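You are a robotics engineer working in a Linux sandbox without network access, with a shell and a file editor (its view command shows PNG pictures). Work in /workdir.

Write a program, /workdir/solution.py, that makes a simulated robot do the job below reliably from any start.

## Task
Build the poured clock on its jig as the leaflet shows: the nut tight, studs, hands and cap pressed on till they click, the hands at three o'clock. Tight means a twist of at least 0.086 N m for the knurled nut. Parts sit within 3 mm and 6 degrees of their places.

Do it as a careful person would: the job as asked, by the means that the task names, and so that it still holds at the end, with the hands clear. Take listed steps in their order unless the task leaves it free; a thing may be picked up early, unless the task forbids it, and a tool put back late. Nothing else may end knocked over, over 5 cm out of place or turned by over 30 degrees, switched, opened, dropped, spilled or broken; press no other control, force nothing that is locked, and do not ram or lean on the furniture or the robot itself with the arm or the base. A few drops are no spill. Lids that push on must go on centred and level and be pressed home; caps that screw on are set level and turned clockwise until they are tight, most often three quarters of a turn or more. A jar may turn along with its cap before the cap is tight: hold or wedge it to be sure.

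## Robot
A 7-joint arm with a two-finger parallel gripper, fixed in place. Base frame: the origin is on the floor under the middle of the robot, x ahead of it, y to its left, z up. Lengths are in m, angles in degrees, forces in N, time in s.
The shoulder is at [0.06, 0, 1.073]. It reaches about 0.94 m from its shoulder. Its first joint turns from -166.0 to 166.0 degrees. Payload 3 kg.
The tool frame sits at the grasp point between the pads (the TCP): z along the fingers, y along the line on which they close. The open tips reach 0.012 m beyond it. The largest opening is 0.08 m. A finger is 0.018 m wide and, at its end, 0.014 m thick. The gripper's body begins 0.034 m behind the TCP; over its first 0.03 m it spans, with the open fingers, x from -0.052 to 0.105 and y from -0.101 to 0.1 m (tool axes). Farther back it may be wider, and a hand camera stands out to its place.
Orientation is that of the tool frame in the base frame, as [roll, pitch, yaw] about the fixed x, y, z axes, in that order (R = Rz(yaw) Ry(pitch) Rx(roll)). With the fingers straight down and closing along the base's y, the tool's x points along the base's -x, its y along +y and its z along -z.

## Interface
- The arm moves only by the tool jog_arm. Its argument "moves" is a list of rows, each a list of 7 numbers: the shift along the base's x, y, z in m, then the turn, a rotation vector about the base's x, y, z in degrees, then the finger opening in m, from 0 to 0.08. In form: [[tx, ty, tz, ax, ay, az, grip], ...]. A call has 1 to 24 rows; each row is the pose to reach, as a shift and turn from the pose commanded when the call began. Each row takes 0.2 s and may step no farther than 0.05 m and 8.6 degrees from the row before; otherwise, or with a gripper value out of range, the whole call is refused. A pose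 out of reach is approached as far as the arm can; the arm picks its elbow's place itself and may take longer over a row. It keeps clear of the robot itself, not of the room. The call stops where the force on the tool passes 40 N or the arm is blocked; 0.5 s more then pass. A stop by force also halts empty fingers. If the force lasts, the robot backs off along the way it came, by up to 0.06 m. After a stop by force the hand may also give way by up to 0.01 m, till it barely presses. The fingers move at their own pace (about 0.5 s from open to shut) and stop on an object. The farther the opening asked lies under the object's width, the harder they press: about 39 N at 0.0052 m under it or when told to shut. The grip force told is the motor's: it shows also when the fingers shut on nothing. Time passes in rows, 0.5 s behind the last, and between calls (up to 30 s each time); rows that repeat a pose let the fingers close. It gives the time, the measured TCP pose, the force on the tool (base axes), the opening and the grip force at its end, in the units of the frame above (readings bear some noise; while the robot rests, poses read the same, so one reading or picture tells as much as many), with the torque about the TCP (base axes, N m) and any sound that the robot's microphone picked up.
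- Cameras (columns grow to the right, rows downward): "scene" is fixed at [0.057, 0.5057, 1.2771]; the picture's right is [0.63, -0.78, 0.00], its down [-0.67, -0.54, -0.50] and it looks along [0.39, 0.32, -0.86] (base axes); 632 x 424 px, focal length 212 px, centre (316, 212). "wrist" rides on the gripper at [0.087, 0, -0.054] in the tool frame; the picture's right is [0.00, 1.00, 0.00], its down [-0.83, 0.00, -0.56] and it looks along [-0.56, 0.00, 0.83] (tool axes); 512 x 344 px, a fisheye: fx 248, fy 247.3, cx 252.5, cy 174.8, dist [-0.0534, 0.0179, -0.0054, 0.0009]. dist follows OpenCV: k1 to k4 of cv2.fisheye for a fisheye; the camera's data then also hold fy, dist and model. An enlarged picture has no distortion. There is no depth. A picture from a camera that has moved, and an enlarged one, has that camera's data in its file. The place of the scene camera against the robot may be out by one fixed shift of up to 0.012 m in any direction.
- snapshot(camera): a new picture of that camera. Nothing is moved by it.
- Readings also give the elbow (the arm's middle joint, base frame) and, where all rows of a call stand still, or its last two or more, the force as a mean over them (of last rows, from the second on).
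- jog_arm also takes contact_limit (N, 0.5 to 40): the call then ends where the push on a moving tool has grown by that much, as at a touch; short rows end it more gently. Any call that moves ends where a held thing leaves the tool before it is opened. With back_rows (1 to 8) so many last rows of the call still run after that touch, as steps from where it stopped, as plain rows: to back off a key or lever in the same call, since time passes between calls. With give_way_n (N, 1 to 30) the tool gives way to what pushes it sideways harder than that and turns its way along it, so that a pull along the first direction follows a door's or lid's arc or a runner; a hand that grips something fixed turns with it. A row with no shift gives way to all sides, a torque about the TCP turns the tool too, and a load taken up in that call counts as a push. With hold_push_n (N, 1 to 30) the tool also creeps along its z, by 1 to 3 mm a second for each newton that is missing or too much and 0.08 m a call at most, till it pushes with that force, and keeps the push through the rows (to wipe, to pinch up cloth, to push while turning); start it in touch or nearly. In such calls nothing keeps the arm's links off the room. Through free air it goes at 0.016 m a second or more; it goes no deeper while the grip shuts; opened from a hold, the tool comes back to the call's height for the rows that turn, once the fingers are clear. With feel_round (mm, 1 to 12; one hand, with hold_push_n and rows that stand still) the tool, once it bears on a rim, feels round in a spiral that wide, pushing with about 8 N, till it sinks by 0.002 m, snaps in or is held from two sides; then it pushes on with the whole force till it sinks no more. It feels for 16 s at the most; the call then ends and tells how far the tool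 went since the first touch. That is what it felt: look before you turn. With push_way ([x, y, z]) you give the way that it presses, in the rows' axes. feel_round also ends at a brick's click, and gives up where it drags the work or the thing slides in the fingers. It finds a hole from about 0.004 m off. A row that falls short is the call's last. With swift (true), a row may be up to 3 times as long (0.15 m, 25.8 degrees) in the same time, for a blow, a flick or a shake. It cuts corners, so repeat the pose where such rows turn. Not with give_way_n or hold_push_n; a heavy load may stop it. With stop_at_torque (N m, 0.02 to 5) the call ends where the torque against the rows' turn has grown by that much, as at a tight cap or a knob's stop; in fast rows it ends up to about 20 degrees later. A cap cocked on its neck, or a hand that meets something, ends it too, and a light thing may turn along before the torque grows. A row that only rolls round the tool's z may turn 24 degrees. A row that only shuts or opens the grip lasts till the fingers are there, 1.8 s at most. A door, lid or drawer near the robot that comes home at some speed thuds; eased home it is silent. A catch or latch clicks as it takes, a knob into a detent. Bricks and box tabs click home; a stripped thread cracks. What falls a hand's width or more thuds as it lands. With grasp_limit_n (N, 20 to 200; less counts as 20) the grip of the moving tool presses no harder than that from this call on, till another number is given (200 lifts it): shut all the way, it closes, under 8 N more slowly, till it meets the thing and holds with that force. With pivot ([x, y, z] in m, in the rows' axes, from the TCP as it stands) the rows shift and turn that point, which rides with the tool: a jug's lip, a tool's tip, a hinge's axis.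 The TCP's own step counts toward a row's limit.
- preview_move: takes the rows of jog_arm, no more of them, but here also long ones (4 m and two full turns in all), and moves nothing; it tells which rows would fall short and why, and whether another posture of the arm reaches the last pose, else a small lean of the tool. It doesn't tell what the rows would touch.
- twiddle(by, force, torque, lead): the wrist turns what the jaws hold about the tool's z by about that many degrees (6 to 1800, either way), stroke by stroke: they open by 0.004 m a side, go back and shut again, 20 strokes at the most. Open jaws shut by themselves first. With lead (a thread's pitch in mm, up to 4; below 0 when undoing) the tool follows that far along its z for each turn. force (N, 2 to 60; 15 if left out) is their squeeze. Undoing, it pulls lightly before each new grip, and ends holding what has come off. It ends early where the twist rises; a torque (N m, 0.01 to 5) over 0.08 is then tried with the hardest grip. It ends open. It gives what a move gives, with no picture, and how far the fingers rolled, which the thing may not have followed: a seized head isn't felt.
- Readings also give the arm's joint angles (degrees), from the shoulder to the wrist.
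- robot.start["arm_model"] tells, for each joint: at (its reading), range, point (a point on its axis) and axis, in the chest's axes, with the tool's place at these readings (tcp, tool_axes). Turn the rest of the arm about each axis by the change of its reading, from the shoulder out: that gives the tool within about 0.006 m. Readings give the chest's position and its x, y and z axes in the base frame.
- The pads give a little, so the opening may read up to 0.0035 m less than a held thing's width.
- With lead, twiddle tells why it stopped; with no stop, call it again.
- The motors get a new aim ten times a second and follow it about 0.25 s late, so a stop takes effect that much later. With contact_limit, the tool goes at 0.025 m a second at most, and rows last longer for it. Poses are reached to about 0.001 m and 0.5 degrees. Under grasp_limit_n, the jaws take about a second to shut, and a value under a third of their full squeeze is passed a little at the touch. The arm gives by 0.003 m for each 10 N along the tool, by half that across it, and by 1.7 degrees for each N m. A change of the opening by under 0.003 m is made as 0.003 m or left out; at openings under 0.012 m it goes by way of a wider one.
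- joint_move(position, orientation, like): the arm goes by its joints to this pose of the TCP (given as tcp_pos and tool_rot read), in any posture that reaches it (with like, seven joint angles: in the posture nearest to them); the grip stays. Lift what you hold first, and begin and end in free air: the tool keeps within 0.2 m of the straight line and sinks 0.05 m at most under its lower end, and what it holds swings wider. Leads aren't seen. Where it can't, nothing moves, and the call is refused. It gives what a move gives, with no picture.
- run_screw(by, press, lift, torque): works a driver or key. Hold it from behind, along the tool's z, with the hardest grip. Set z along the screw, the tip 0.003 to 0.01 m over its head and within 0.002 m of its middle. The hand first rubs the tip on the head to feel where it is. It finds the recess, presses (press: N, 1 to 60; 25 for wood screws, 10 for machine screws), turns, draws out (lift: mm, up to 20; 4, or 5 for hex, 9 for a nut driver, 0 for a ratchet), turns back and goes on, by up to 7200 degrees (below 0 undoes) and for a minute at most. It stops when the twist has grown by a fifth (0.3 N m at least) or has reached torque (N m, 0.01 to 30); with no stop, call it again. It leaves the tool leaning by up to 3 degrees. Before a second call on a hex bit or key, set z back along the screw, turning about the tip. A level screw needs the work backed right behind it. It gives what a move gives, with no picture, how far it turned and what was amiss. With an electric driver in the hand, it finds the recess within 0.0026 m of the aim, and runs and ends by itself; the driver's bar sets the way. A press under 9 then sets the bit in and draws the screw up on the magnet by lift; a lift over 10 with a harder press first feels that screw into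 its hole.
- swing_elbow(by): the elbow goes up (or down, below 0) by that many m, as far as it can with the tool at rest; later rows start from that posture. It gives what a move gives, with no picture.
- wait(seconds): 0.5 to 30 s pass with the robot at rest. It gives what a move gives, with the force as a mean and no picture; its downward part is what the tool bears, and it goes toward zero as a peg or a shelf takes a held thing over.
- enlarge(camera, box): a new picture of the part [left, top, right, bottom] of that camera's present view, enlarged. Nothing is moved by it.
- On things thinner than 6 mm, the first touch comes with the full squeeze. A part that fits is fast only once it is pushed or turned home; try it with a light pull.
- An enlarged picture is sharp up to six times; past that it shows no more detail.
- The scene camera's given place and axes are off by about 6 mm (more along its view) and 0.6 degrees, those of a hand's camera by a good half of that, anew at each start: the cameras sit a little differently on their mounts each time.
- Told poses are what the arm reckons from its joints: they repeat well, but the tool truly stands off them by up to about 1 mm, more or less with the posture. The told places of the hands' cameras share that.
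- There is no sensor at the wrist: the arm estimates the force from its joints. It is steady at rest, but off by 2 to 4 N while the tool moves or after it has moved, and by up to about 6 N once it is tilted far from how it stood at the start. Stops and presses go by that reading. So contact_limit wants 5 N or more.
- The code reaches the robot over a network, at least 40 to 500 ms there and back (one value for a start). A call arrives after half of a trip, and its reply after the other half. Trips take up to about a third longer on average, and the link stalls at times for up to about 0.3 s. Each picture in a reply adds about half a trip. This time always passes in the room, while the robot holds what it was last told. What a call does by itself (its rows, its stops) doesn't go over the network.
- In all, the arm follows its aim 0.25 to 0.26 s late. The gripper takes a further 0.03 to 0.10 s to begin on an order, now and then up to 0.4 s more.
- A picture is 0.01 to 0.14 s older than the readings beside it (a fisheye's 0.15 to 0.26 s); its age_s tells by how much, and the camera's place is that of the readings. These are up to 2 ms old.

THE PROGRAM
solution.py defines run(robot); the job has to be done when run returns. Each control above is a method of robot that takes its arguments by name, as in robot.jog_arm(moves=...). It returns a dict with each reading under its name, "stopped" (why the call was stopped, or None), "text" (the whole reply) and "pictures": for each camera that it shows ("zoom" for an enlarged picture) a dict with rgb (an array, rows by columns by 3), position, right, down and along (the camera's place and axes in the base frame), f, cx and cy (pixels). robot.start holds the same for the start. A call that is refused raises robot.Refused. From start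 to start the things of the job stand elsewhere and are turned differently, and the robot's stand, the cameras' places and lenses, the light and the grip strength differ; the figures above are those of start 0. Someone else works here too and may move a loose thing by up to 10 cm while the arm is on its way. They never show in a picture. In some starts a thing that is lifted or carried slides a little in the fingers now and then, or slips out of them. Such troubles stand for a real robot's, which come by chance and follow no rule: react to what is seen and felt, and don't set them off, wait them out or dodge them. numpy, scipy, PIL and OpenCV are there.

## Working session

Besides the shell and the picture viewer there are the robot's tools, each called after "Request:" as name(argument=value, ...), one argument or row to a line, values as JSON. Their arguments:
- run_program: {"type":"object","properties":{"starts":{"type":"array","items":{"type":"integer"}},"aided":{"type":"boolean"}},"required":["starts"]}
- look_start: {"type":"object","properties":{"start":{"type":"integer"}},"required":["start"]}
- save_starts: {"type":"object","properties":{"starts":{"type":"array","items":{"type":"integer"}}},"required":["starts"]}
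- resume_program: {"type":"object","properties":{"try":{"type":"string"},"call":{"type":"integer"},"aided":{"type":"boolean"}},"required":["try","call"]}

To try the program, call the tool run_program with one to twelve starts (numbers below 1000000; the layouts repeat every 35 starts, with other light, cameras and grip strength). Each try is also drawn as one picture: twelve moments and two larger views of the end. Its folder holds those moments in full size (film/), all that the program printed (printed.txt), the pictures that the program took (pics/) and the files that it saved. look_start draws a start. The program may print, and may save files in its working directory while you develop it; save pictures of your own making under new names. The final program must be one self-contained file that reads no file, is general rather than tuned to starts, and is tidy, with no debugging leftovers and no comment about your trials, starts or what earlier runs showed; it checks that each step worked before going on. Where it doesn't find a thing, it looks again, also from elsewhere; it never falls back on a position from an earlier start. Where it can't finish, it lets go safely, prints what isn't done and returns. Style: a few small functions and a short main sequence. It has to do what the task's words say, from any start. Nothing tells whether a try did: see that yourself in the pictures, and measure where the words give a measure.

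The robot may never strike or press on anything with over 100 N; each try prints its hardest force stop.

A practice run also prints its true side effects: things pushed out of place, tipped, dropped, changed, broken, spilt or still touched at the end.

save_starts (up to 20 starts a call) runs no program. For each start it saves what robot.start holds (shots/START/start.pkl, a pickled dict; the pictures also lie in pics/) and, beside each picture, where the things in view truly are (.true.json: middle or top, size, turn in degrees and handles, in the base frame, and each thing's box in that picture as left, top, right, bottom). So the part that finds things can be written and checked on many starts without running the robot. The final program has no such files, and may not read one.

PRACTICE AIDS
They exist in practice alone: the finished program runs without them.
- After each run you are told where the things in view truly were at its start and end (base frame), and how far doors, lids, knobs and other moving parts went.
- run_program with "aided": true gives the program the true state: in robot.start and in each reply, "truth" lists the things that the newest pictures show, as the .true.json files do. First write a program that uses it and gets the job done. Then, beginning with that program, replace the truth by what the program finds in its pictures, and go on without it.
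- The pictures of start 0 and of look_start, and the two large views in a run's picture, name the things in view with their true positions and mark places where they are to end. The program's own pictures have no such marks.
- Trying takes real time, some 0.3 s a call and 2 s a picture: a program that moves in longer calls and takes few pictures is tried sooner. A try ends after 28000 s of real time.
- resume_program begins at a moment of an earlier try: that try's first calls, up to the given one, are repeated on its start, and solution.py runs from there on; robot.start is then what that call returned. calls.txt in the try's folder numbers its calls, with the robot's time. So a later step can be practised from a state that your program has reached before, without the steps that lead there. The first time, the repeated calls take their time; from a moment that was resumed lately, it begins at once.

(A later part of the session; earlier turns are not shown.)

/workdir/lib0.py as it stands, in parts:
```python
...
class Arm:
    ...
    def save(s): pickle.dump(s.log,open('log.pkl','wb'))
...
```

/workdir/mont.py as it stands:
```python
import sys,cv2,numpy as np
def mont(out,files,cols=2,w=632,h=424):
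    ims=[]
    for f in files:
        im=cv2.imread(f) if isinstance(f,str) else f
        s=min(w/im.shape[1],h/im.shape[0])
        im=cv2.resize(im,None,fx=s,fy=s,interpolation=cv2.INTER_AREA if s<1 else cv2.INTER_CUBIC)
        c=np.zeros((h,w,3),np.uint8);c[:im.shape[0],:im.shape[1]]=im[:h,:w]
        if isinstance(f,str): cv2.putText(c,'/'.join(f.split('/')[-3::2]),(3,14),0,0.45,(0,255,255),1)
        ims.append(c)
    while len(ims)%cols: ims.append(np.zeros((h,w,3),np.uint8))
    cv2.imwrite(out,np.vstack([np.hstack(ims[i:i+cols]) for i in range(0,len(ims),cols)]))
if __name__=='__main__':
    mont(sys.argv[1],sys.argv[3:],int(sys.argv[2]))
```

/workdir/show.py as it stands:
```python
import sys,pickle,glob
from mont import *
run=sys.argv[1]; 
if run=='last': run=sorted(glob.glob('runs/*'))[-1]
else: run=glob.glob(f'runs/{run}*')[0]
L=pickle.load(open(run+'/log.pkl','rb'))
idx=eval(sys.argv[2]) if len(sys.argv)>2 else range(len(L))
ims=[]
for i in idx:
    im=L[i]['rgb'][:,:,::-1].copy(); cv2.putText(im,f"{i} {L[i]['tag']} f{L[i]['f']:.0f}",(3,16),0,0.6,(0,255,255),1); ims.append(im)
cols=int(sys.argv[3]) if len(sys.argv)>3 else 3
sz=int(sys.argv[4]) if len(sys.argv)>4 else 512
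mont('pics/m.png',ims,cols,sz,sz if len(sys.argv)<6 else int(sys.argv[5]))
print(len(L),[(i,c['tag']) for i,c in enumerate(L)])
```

View /workdir/pics/m.png

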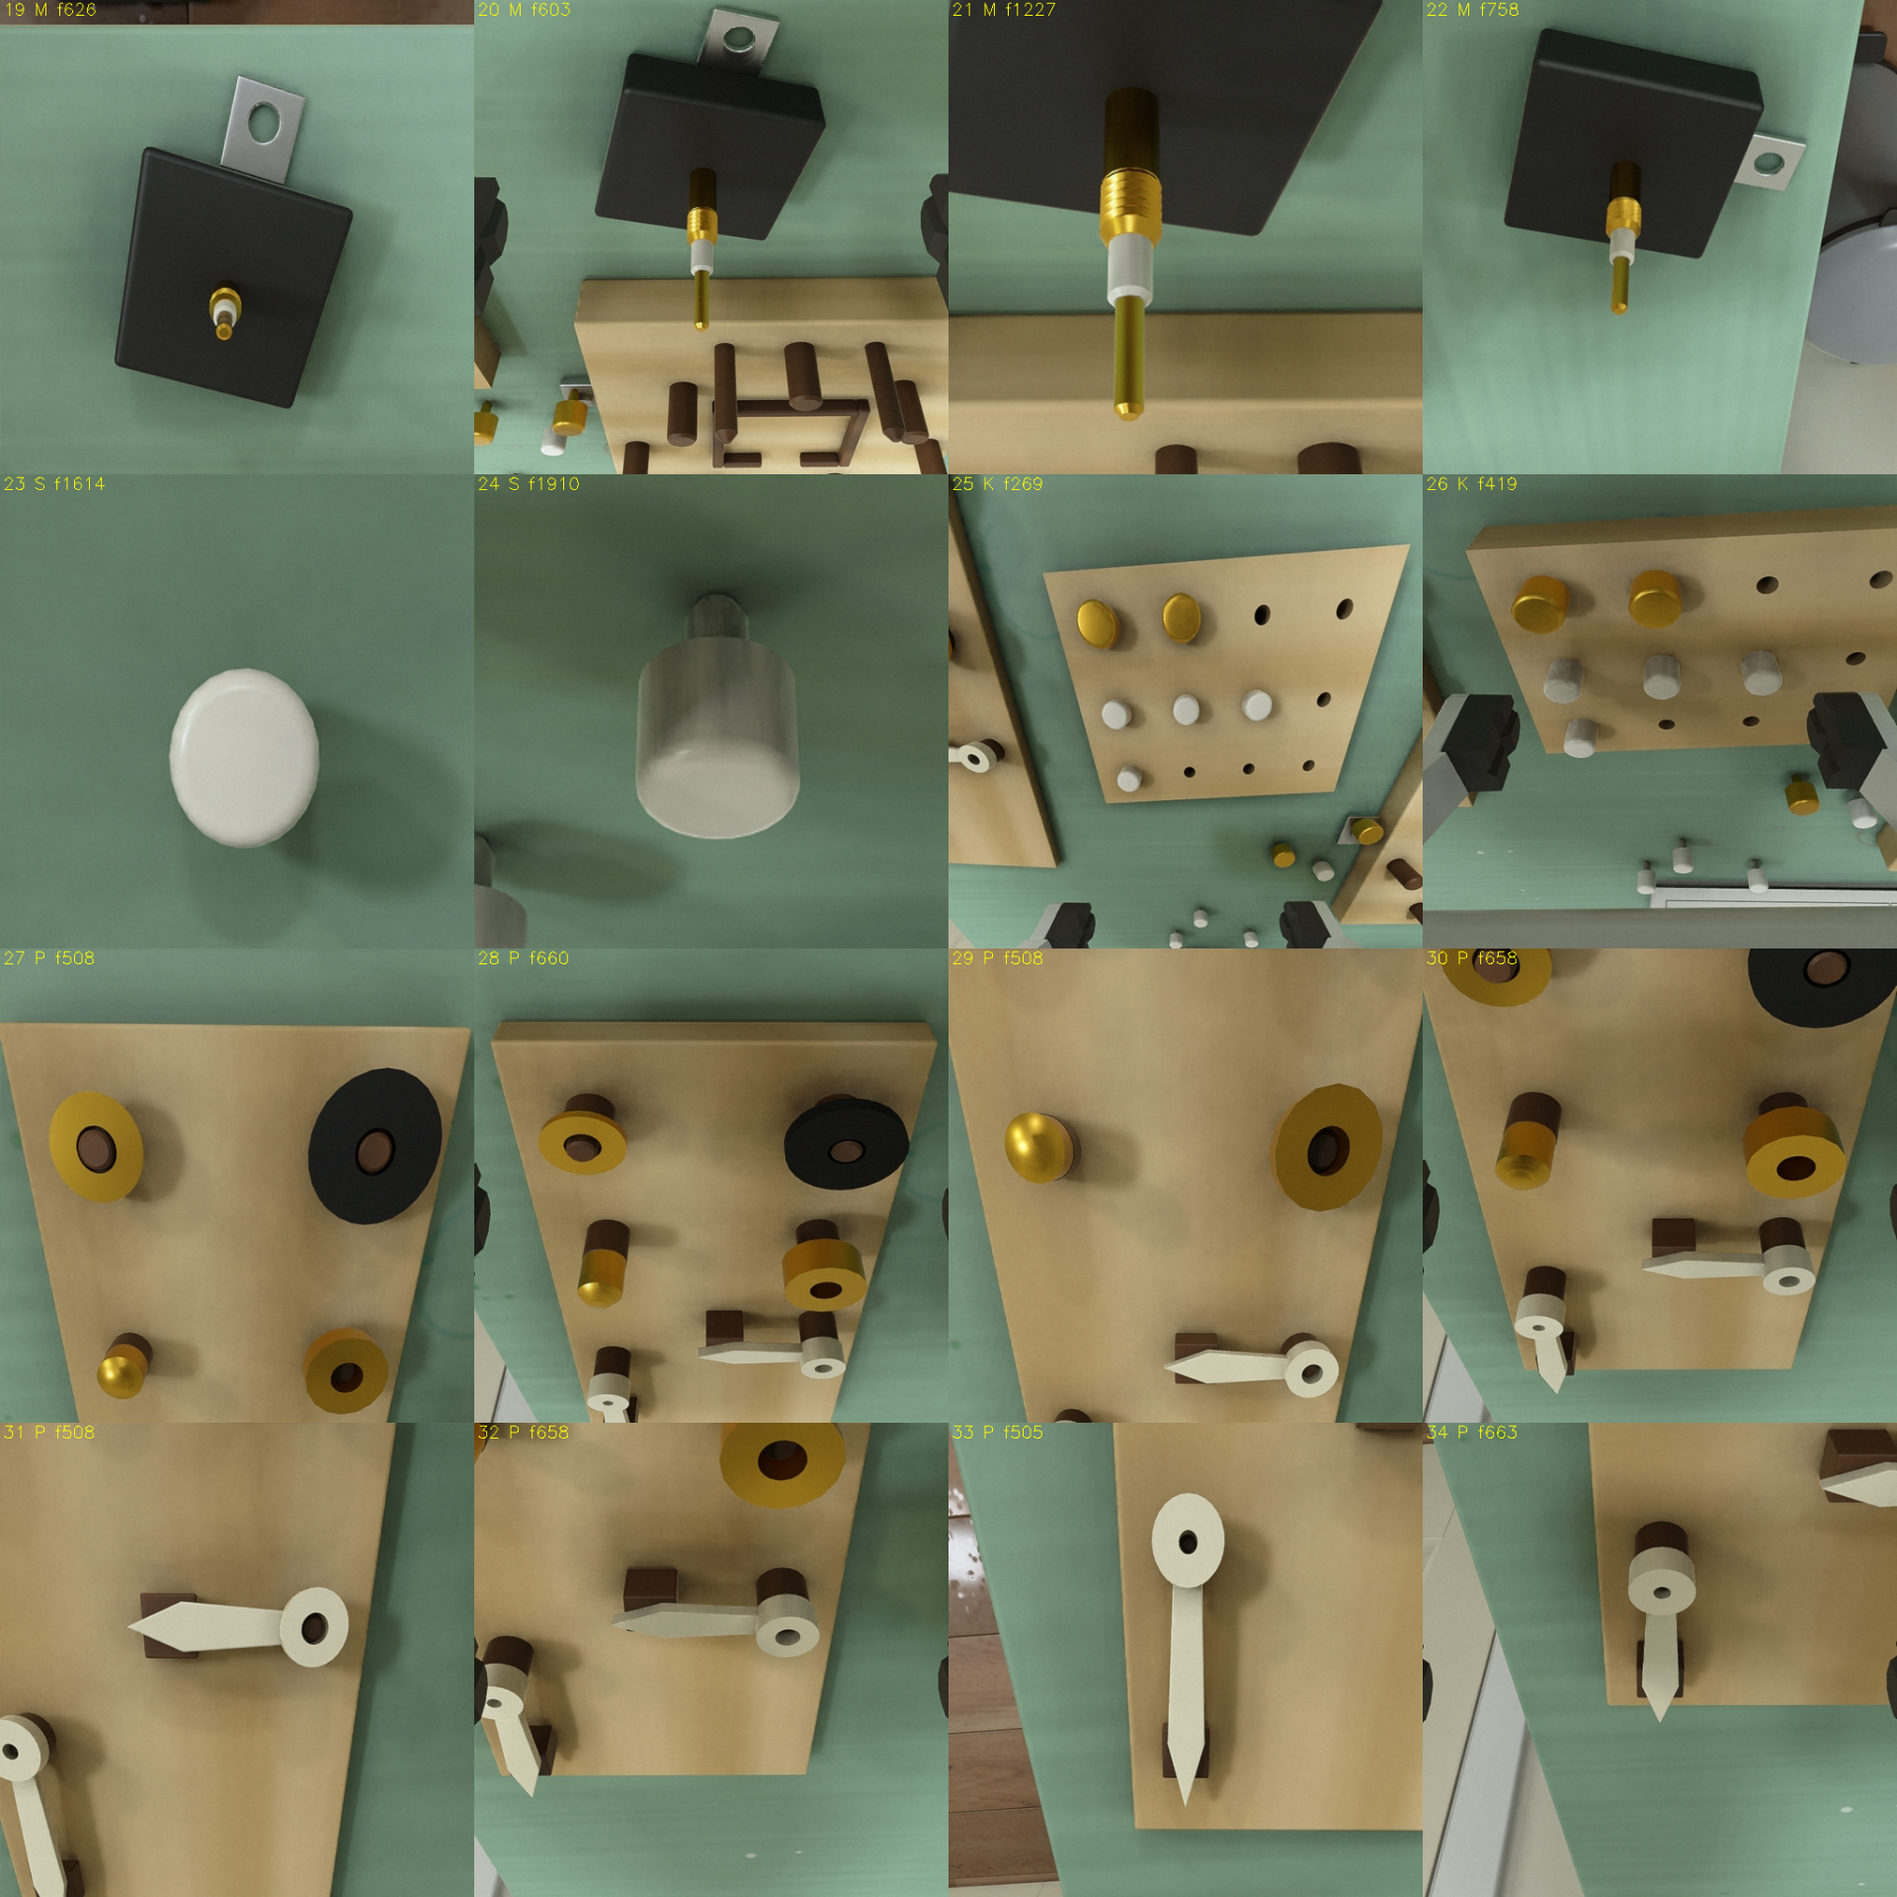

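```bash
cd /workdir; python3 show.py last "[1,3,7,8,9,10,11,12,13,14,17,18]" 4 480 >/dev/null
```

```text
(no output)
```

View /workdir/pics/m.png

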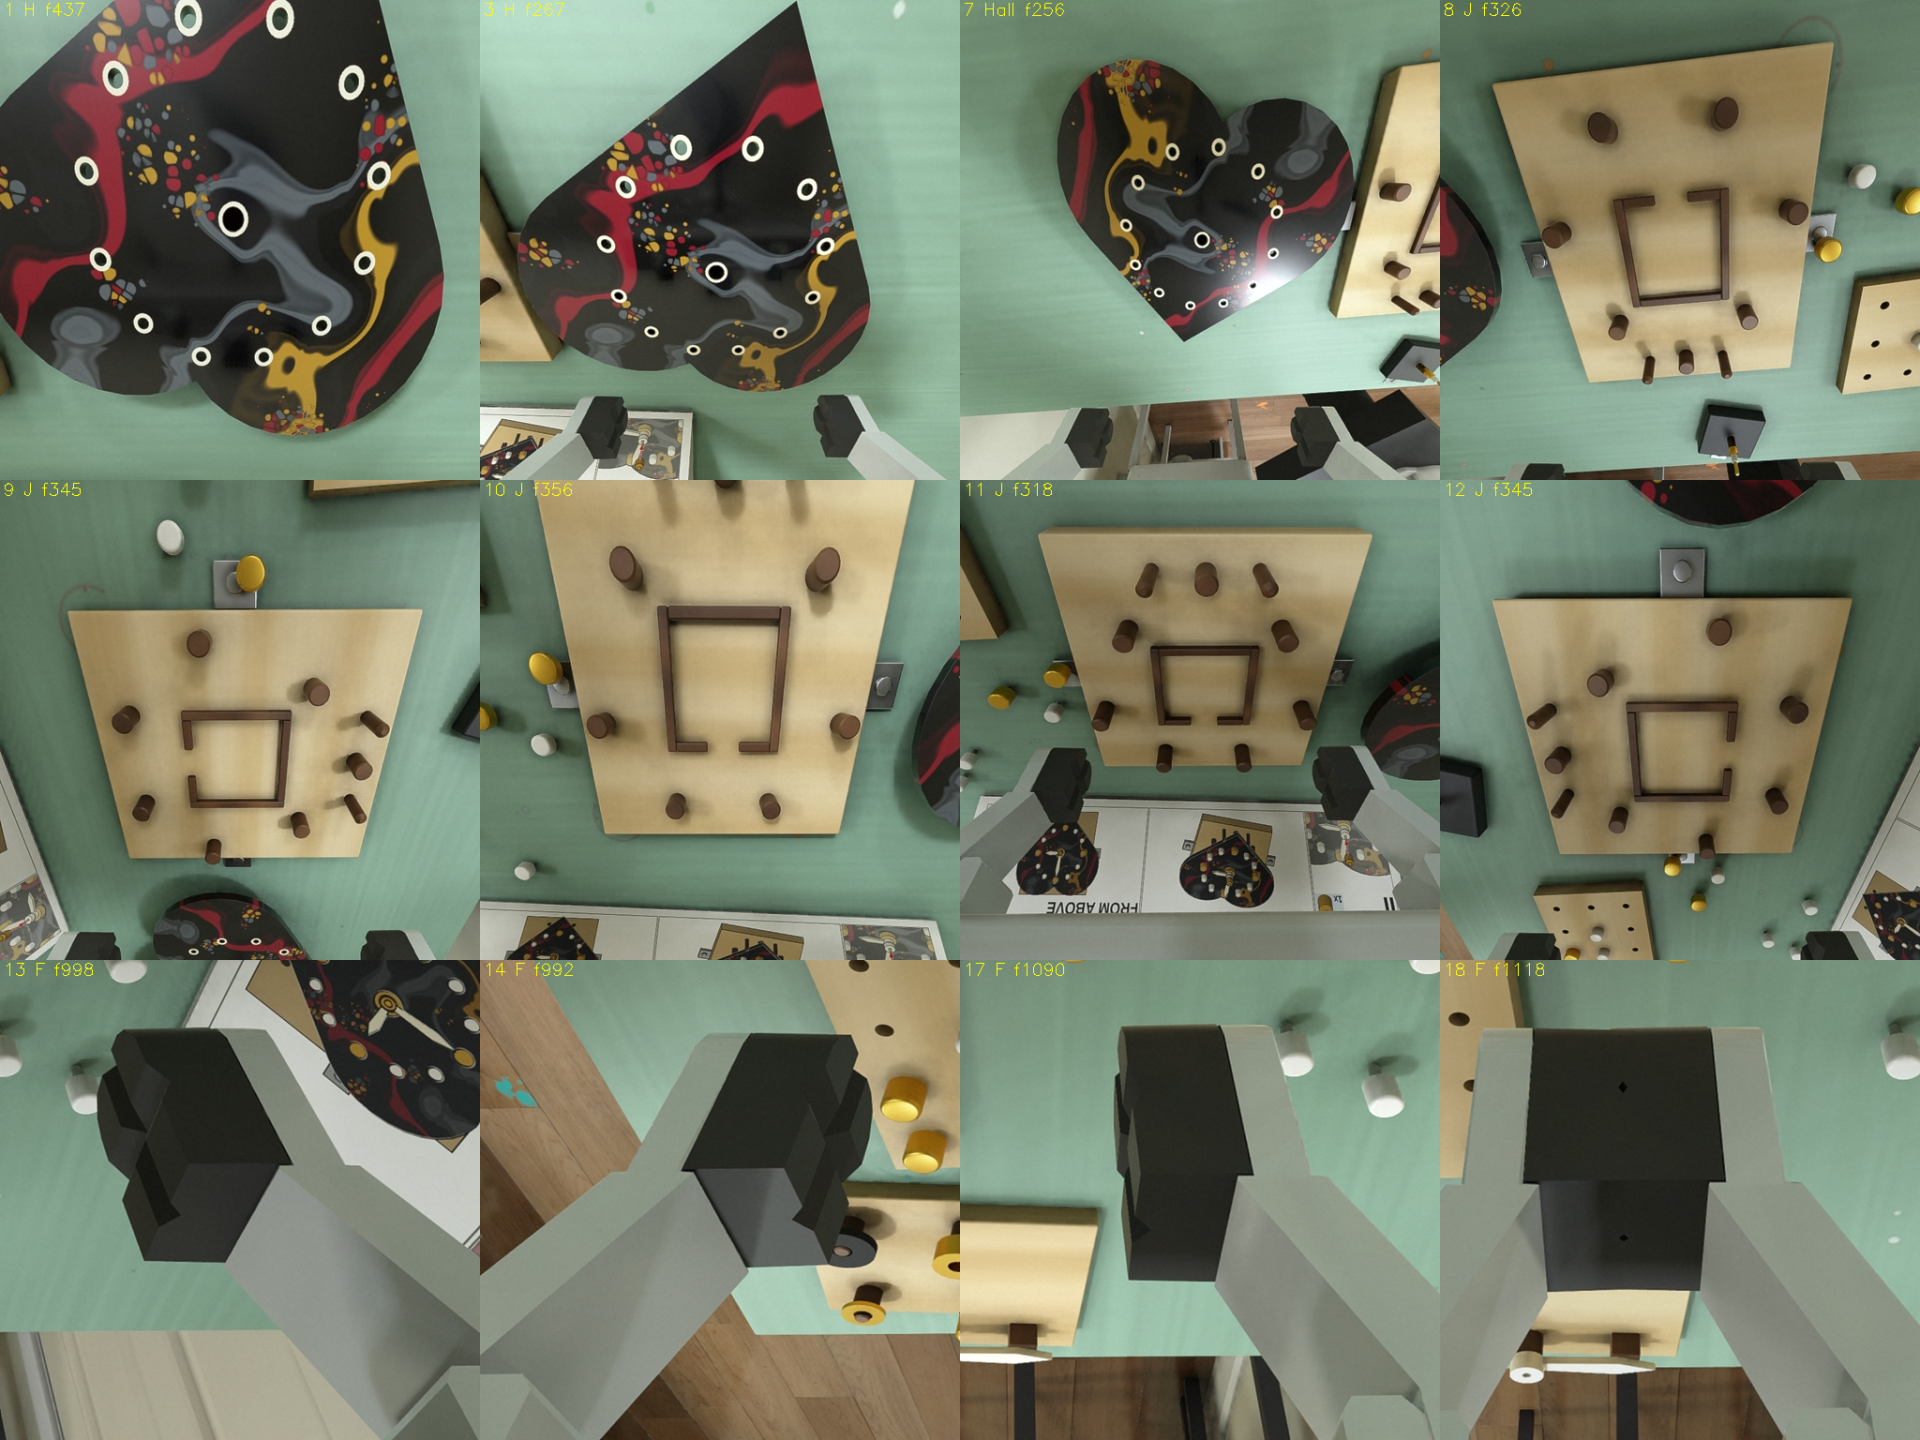

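```bash
cd /workdir; cat > geo.py <<'E'
import numpy as np, cv2, pickle, glob
from scipy.spatial.transform import Rotation as Rot
from scipy.optimize import least_squares
from scipy.ndimage import map_coordinates, gaussian_filter1d
np.set_printoptions(precision=4,suppress=True,linewidth=200)
def load(run): return pickle.load(open(glob.glob(f'runs/{run}*')[0]+'/log.pkl','rb'))
def pose(c,cal=np.zeros(6)):
    R=np.array([c['right'],c['down'],c['along']]).T; U,_,V=np.linalg.svd(R); R=U@V
    return np.array(c['position'])+R@cal[:3], R@Rot.from_rotvec(cal[3:]).as_matrix()
def proj(c,X,cal=np.zeros(6)):
    p,R=pose(c,cal); v=(np.asarray(X)-p)@R
    return np.stack([c['cx']+c['f']*v[...,0]/v[...,2],c['cy']+c['f']*v[...,1]/v[...,2]],-1)
def hit(c,uv,z,cal=np.zeros(6)):
    p,R=pose(c,cal); uv=np.asarray(uv,float); d=np.stack([(uv[...,0]-c['cx'])/c['f'],(uv[...,1]-c['cy'])/c['f'],np.ones(uv.shape[:-1])],-1)@R.T
    return p+d*((z-p[2])/d[...,2])[...,None]
def rect(c,C,half,res,cal=np.zeros(6),yaw=0):
    g=np.arange(-half,half+res/2,res); x,y=np.meshgrid(g,-g); a=np.radians(yaw)
    X=np.stack([C[0]+x*np.cos(a)-y*np.sin(a),C[1]+x*np.sin(a)+y*np.cos(a),0*x+C[2]],-1); uv=proj(c,X,cal).astype(np.float32)
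    return cv2.remap(c['rgb'],uv[...,0],uv[...,1],cv2.INTER_CUBIC),X
def tri(obs,cal):
    A=0;b=0
    for c,uv in obs:
        p,R=pose(c,cal); d=R@[(uv[0]-c['cx'])/c['f'],(uv[1]-c['cy'])/c['f'],1]; d/=np.linalg.norm(d); M=np.eye(3)-np.outer(d,d); A=A+M;b=b+M@p
    return np.linalg.solve(A,b)
def circle(c,C,r,cal,span=0.001,sign=-1,ch=None):
    img=c['rgb'].astype(float); img=img.min(2) if ch is None else img@ch
    C=np.array(C,float)
    for it in range(3):
        a=np.linspace(0,2*np.pi,48,endpoint=False); n=np.stack([np.cos(a),np.sin(a),0*a],1); s=np.linspace(-span,span,41)
        uv=proj(c,C+n[:,None]*(r+s)[None,:,None],cal); v=map_coordinates(img,[uv[...,1],uv[...,0]],order=3,mode='nearest')
        g=np.maximum(sign*gaussian_filter1d(v,1.5,axis=1,order=1),0); g=np.maximum(g-0.5*g.max(1,keepdims=True),0)+1e-9; e=(g*s).sum(1)/g.sum(1)
        A=np.c_[n[:,:2],np.ones(48)]; w=np.ones(48)
        for k in range(5):
            x=np.linalg.lstsq(A*w[:,None],e*w,rcond=None)[0]; w=1/np.sqrt(1+((A@x-e)/0.0001)**2)
        C[:2]+=x[:2]; r+=x[2]
    return C,r,np.median(abs(A@x-e))
E
cat > ba.py <<'E'
from geo import *
L=load('006'); obs=[]
for i in range(7):
    c=L[i]; im,X=rect(c,[0.145,0.674,0.78],0.1,0.0004); g=im.min(2).astype(np.float32)
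    k=np.hypot(*np.mgrid[-15:16,-15:16])*0.4; K=((k>2.8)&(k<4.2))*1.0; K=K/K.sum()-((k>5)&(k<6))/((k>5)&(k<6)).sum()
    s=cv2.filter2D(g,-1,K); pk=np.argwhere((s==cv2.dilate(s,np.ones((31,31))))&(s>70))
    out=[]
    for y,x in pk:
        C,r,e=circle(c,X[y,x],0.0046,np.zeros(6),0.0015); uv=proj(c,C)
        if e<0.0001 and 12<uv.min() and uv.max()<500: out.append((C,r,e,uv))
    print(i,len(out),np.round([o[1]*1e3 for o in out],2)); obs.append(out)
P=np.array([o[0] for o in obs[2]]); ctr=P.mean(0); print(ctr); 
print(np.c_[np.hypot(*(P-ctr)[:,:2].T),np.degrees(np.arctan2((P-ctr)[:,1],(P-ctr)[:,0]))])
O=[(i,np.argmin(np.linalg.norm(P-o[0],axis=1)),o[3]) for i in range(7) for o in obs[i] if np.linalg.norm(P-o[0],axis=1).min()<0.012]
def res(x):
    Q=x[6:].reshape(-1,3)
    return np.concatenate([(proj(L[i],Q[j],x[:6])-uv)/L[i]['f']*200 for i,j,uv in O])
s=least_squares(res,np.r_[np.zeros(6),P.ravel()],x_scale=1e-3); print(s.x[:3]*1e3,np.degrees(s.x[3:6]),np.std(s.fun)); Q=s.x[6:].reshape(-1,3); print(Q); 
ctr=Q.mean(0);print(ctr,np.hypot(*(Q-ctr)[:,:2].T))
r=s.fun.reshape(-1,2)
for i in range(7): print(i,r[[o[0]==i for o in O]].mean(0),r[[o[0]==i for o in O]].std(0))
np.save('cal0.npy',s.x[:6])
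E
python3 ba.py
```

```text
0 12 [4.55 4.56 4.54 4.59 4.65 4.58 4.55 4.63 4.58 4.58 4.59 4.59]
1 12 [4.57 4.57 4.57 4.58 4.7  4.56 4.59 4.62 4.59 4.57 4.59 4.58]
2 12 [4.54 4.54 4.54 4.56 4.65 4.56 4.56 4.63 4.58 4.58 4.58 4.59]
3 12 [4.52 4.51 4.51 4.56 4.63 4.54 4.54 4.6  4.56 4.56 4.59 4.58]
4 12 [4.58 4.57 4.57 4.59 4.69 4.56 4.59 4.62 4.59 4.57 4.59 4.58]
5 12 [4.58 4.56 4.58 4.6  4.69 4.57 4.57 4.63 4.57 4.56 4.57 4.57]
6 11 [4.58 4.58 4.56 4.61 4.67 4.58 4.55 4.64 4.55 4.54 4.54]
[0.1515 0.6776 0.78  ]
[[   0.0593   89.4078]
 [   0.0594  119.5098]
 [   0.0593   59.3362]
 [   0.0595  149.466 ]
 [   0.0596   29.3021]
 [   0.0597  179.3219]
 [   0.0597   -0.5925]
 [   0.0596 -150.8442]
 [   0.0597  -30.3888]
 [   0.0595 -120.847 ]
 [   0.0596  -60.4096]
 [   0.0594  -90.6002]]
[-0.0507  1.3034 -5.947 ] [0.069  0.2227 0.0803] 0.09738734344172637
[[0.1507 0.7371 0.7837]
 [0.1205 0.7294 0.7838]
 [0.1805 0.7286 0.7837]
 [0.0983 0.7076 0.784 ]
 [0.2023 0.7064 0.7838]
 [0.0898 0.6777 0.7841]
 [0.2099 0.6763 0.7839]
 [0.0975 0.6477 0.7842]
 [0.2015 0.6464 0.7841]
 [0.1191 0.6255 0.7843]
 [0.1793 0.6247 0.7843]
 [0.1491 0.6171 0.7844]]
[0.1499 0.677  0.784 ] [0.06   0.06   0.06   0.0599 0.0601 0.0601 0.06   0.06   0.06   0.06   0.06   0.0599]
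0 [ 0.1416 -0.1109] [0.0366 0.0558]
1 [-0.1423  0.0292] [0.0364 0.0259]
2 [-0.1416 -0.0263] [0.0177 0.0275]
3 [0.0347 0.0514] [0.05   0.0479]
4 [ 0.1089 -0.0409] [0.0329 0.0541]
5 [-0.0329  0.0709] [0.0717 0.0674]
6 [0.0367 0.0143] [0.065  0.0491]
```

```bash
cd /workdir; cat >> ba.py <<'E'
def res2(x): return np.r_[res(x),(x[8::3].mean()-0.78)*1e5]
s=least_squares(res2,s.x,x_scale=1e-3); cal=s.x[:6]; print(cal[:3]*1e3,np.degrees(cal[3:])); np.save('cal0.npy',cal); Q=s.x[6:].reshape(-1,3); ctr=Q.mean(0); print(ctr, np.degrees(np.arctan2((Q-ctr)[:,1],(Q-ctr)[:,0]))%30)
E
python3 ba.py | tail -2
cat > g1.py <<'E'
from geo import *
L=load('006'); cal=np.load('cal0.npy')
def grid(c,C,half,res,yaw,step=0.01,name=''):
    im,X=rect(c,C,half,res,cal,yaw); im=np.ascontiguousarray(im[:,:,::-1]); n=im.shape[0]; o=im.copy()
    for k in range(-int(half/step),int(half/step)+1):
        q=int(round((half+k*step)/res)); col=(255,255,0) if k else (0,0,255)
        cv2.line(o,(q,0),(q,n),col,1); cv2.line(o,(0,q),(n,q),col,1)
    im=cv2.addWeighted(im,0.75,o,0.25,0); cv2.putText(im,name,(3,16),0,0.6,(0,255,255),1); return im
if __name__=='__main__':
    # jig corners
    def T(*o): return tri([(L[i],np.array(uv)*512/480) for i,uv in o],cal)
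    c1=T((8,(1833-1440,42)),(9,(68,611-480)),(10,(605-480,833-480)),(11,(1104-960,765-480)),(12,(1791-1440,851-480)))
    c2=T((8,(1493-1440,85)),(9,(130,858-480)),(10,(838-480,833-480)),(11,(1301-960,765-480)),(12,(1851-1440,598-480)))
    c3=T((8,(1590-1440,381)),(9,(358,856-480)),(11,(1371-960,534-480)),(12,(1493-1440,601-480)))
    c4=T((8,(1790-1440,367)),(9,(422,609-480)),(11,(1039-960,533-480)),(12,(1560-1440,853-480)))
    print(c1,c2,c3,c4,np.linalg.norm(c1-c2),np.linalg.norm(c2-c3),np.degrees(np.arctan2(*(c1-c2)[1::-1])),np.degrees(np.arctan2(*(c4-c3)[1::-1])))
    posts=[T((8,(1726-1440,111)),(9,(124,718-480)),(10,(676-480,810-480)),(12,(1779-1440,804-480))),
    T((8,(1602-1440,124)),(9,(143,811-480)),(10,(770-480,810-480)),(12,(1797-1440,711-480))),
    T((8,(1797-1440,212)),(9,(198,642-480)),(10,(597-480,727-480)),(12,(1707-1440,851-480))),
    T((8,(1553-1440,236)),(9,(212,856-480)),(10,(848-480,727-480)),(12,(1720-1440,631-480))),
    T((8,(1749-1440,319)),(9,(319,693-480)),(10,(622-480,561-480)),(12,(1617-1440,823-480))),
    T((8,(1617-1440,329)),(9,(302,828-480)),(10,(827-480,562-480)),(12,(1598-1440,683-480))),
    T((8,(1686-1440,365)),(9,(362,767-480)),(12,(1554-1440,761-480))),
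    T((8,(1727-1440,373)),(9,(384,727-480)),(12,(1555-1440,813-480))),
    T((8,(1647-1440,379)),(9,(359,818-480)),(12,(1532-1440,723-480)))]
    yaw=np.degrees(np.arctan2(*(c1-c2+c4-c3)[1::-1])); C=(c1+c2+c3+c4)/4; Rz=Rot.from_euler('z',yaw,degrees=True).as_matrix()
    print(C,yaw)
    for p in posts: print((p-C)@Rz*1e3)
    cv2.imwrite('pics/m.png',np.vstack([np.hstack([grid(L[9],C,0.11,0.00025,yaw),grid(L[10],C+[0,0,0.006],0.055,0.000125,yaw)]),np.hstack([grid(L[2],[0.1493,0.6772,0.78],0.132,0.0003,-60.6),grid(L[25],[0.403,0.308,0.754],0.088,0.0002,-42)])]))
E
python3 g1.py
```

```text
[-0.041  -0.9653 -2.5867] [0.0704 0.2205 0.0788]
[0.1499 0.677  0.78  ] [29.2323 29.2876 29.2863 29.3419 29.2835 29.3775 29.2795 29.2905 29.3553 29.2058 29.3112 29.2484]
[0.4304 0.5232 0.7558] [0.3099 0.6423 0.7572] [0.1768 0.5083 0.7564] [0.2963 0.3889 0.7564] 0.16950462969819582 0.18888721783826076 -44.66757543659706 -44.97658886815524
[0.3034 0.5157 0.7565] -44.82178243455717
[31.4683 72.5563 12.9938]
[-30.9966  72.2681  14.6158]
[71.2311 24.1986 15.7588]
[-71.1445  24.4884  16.001 ]
[ 46.2435 -41.9986  14.6135]
[-47.0978 -42.0909  13.4331]
[ -0.3596 -76.7341  12.6387]
[ 29.7786 -78.1031  26.5911]
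[-29.2359 -76.1735  28.968 ]
```

View /workdir/pics/m.png

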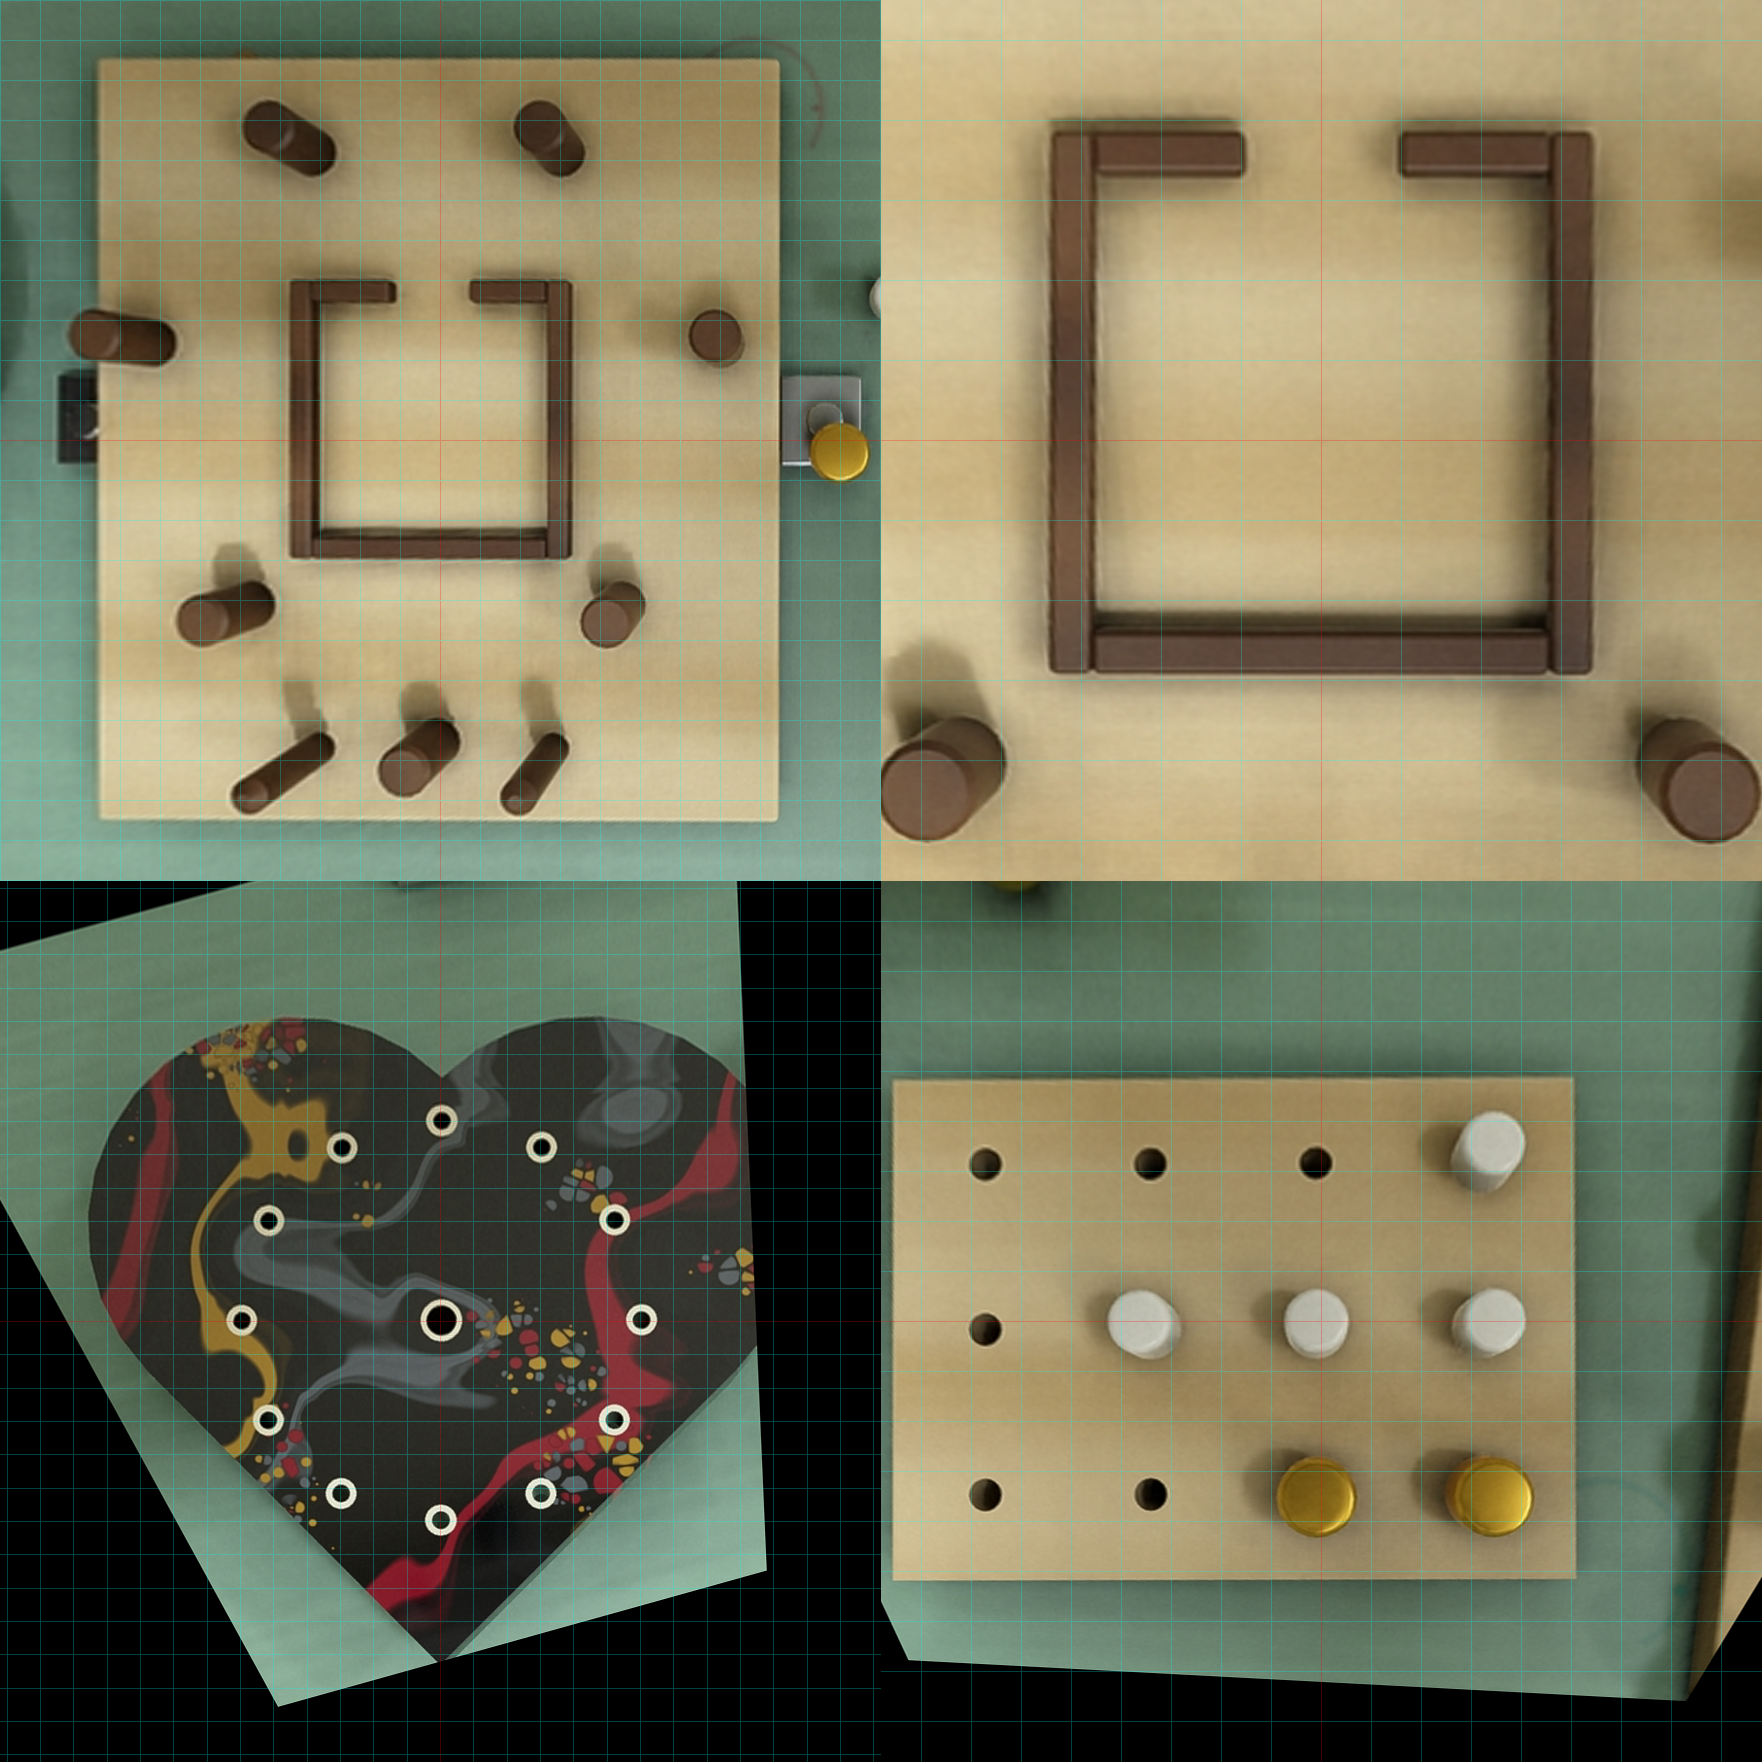

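```bash
cd /workdir; cat > g2.py <<'E'
from g1 import *
def T(*o): return tri([(L[i],np.array(uv)*512/480) for i,uv in o],cal)
def side(c,C,w,z0,z1,res,name=''):
    p,R=pose(c,cal); d=np.array(C[:2])-p[:2]; d/=np.linalg.norm(d); u=np.array([d[1],-d[0],0])
    xs=np.arange(-w,w,res); zs=np.arange(z1,z0,-res); X=np.array([C[0],C[1],0])+xs[None,:,None]*u+zs[:,None,None]*np.array([0,0,1.]); uv=proj(c,X,cal).astype(np.float32)
    im=np.ascontiguousarray(cv2.remap(c['rgb'],uv[...,0],uv[...,1],cv2.INTER_CUBIC)[:,:,::-1]); o=im.copy()
    for k in range(int(z0*1000),int(z1*1000)+1,2):
        q=int(round((z1-k/1000)/res)); cv2.line(o,(0,q),(2000,q),(255,255,0),1); cv2.putText(im,str(k),(0,q+4),0,0.4,(255,255,255),1);cv2.putText(o,str(k),(0,q+4),0,0.4,(255,255,255),1)
    for k in range(-12,13,2):
        q=int(round((w+k/1000)/res)); cv2.line(o,(q,0),(q,2000),(255,255,0) if k else (0,0,255),1)
    return cv2.addWeighted(im,0.75,o,0.25,0)
if __name__=='__main__':
    tip=T((19,(226,336)),(20,(711-480,331)),(21,(1143-960,420)),(22,(1639-1440,313))); print(tip)
    st=T((23,(251,772-480)),(24,(726-480,805-480))); print(st)
    cap=T((27,(123,1395-960)),(28,(607-480,1313-960)),(29,(1047-960,1161-960)),(30,(1540-1440,1190-960))); print(cap)
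    hh=T((29,(1328-960,1390-960)),(30,(1811-1440,1297-960)),(31,(318,1648-1440)),(32,(797-480,1657-1440))); print(hh)
    mh=T((30,(1557-1440,1344-960)),(33,(1202-960,1560-1440)),(34,(1682-1440,1612-1440))); print(mh)
    nut=T((27,(351,1394-960)),(28,(836-480,1306-960)),(29,(1344-960,1164-960)),(30,(1817-1440,1182-960))); print(nut)
    bw=T((27,(97,1162-960)),(28,(590-480,1158-960))); rw=T((27,(379,1165-960)),(28,(857-480,1163-960))); print(bw,rw)
    Rz=Rot.from_euler('z',-49,degrees=True).as_matrix()
    for n,p in dict(bw=bw,nut=nut,cap=cap,hh=hh,mh=mh).items(): print(n,(p-rw)@Rz*1e3)
    r=0.00007
    top=np.hstack([side(L[21],tip,0.012,0.75,0.806,r),side(L[24],st,0.012,0.736,0.792,r),side(L[30],cap,0.012,0.742,0.798,r),side(L[32],hh,0.012,0.742,0.798,r),side(L[34],mh,0.012,0.742,0.798,r)])
    bot=np.hstack([grid(L[19],[tip[0],tip[1],0.756],0.055,0.0002,120),grid(L[31],[hh[0]+0.01,hh[1]-0.0115,0.7615],0.033,0.00012,-49,0.005),grid(L[33],[mh[0]+0.0189,mh[1]+0.0164,0.7615],0.033,0.00012,-49,0.005)])
    w=max(top.shape[1],bot.shape[1]); cv2.imwrite('pics/m.png',np.vstack([np.pad(x,((0,0),(0,w-x.shape[1]),(0,0))) for x in (top,bot)]))
E
python3 g2.py
```

```text
[0.2032 0.3658 0.7981]
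[0.5148 0.4386 0.756 ]
[0.4973 0.1664 0.7673]
[0.493  0.2482 0.7633]
[0.5576 0.2118 0.7633]
[0.4584 0.2116 0.7652]
[0.4597 0.1335 0.7587] [0.4205 0.179  0.7597]
bw [60.0922 -0.2052 -1.0822]
nut [ 0.2833 49.9914  5.4437]
cap [59.8766 49.7076  7.5821]
hh [ -4.5981 100.1457   3.5729]
mh [ 65.225  125.0047   3.5303]
```

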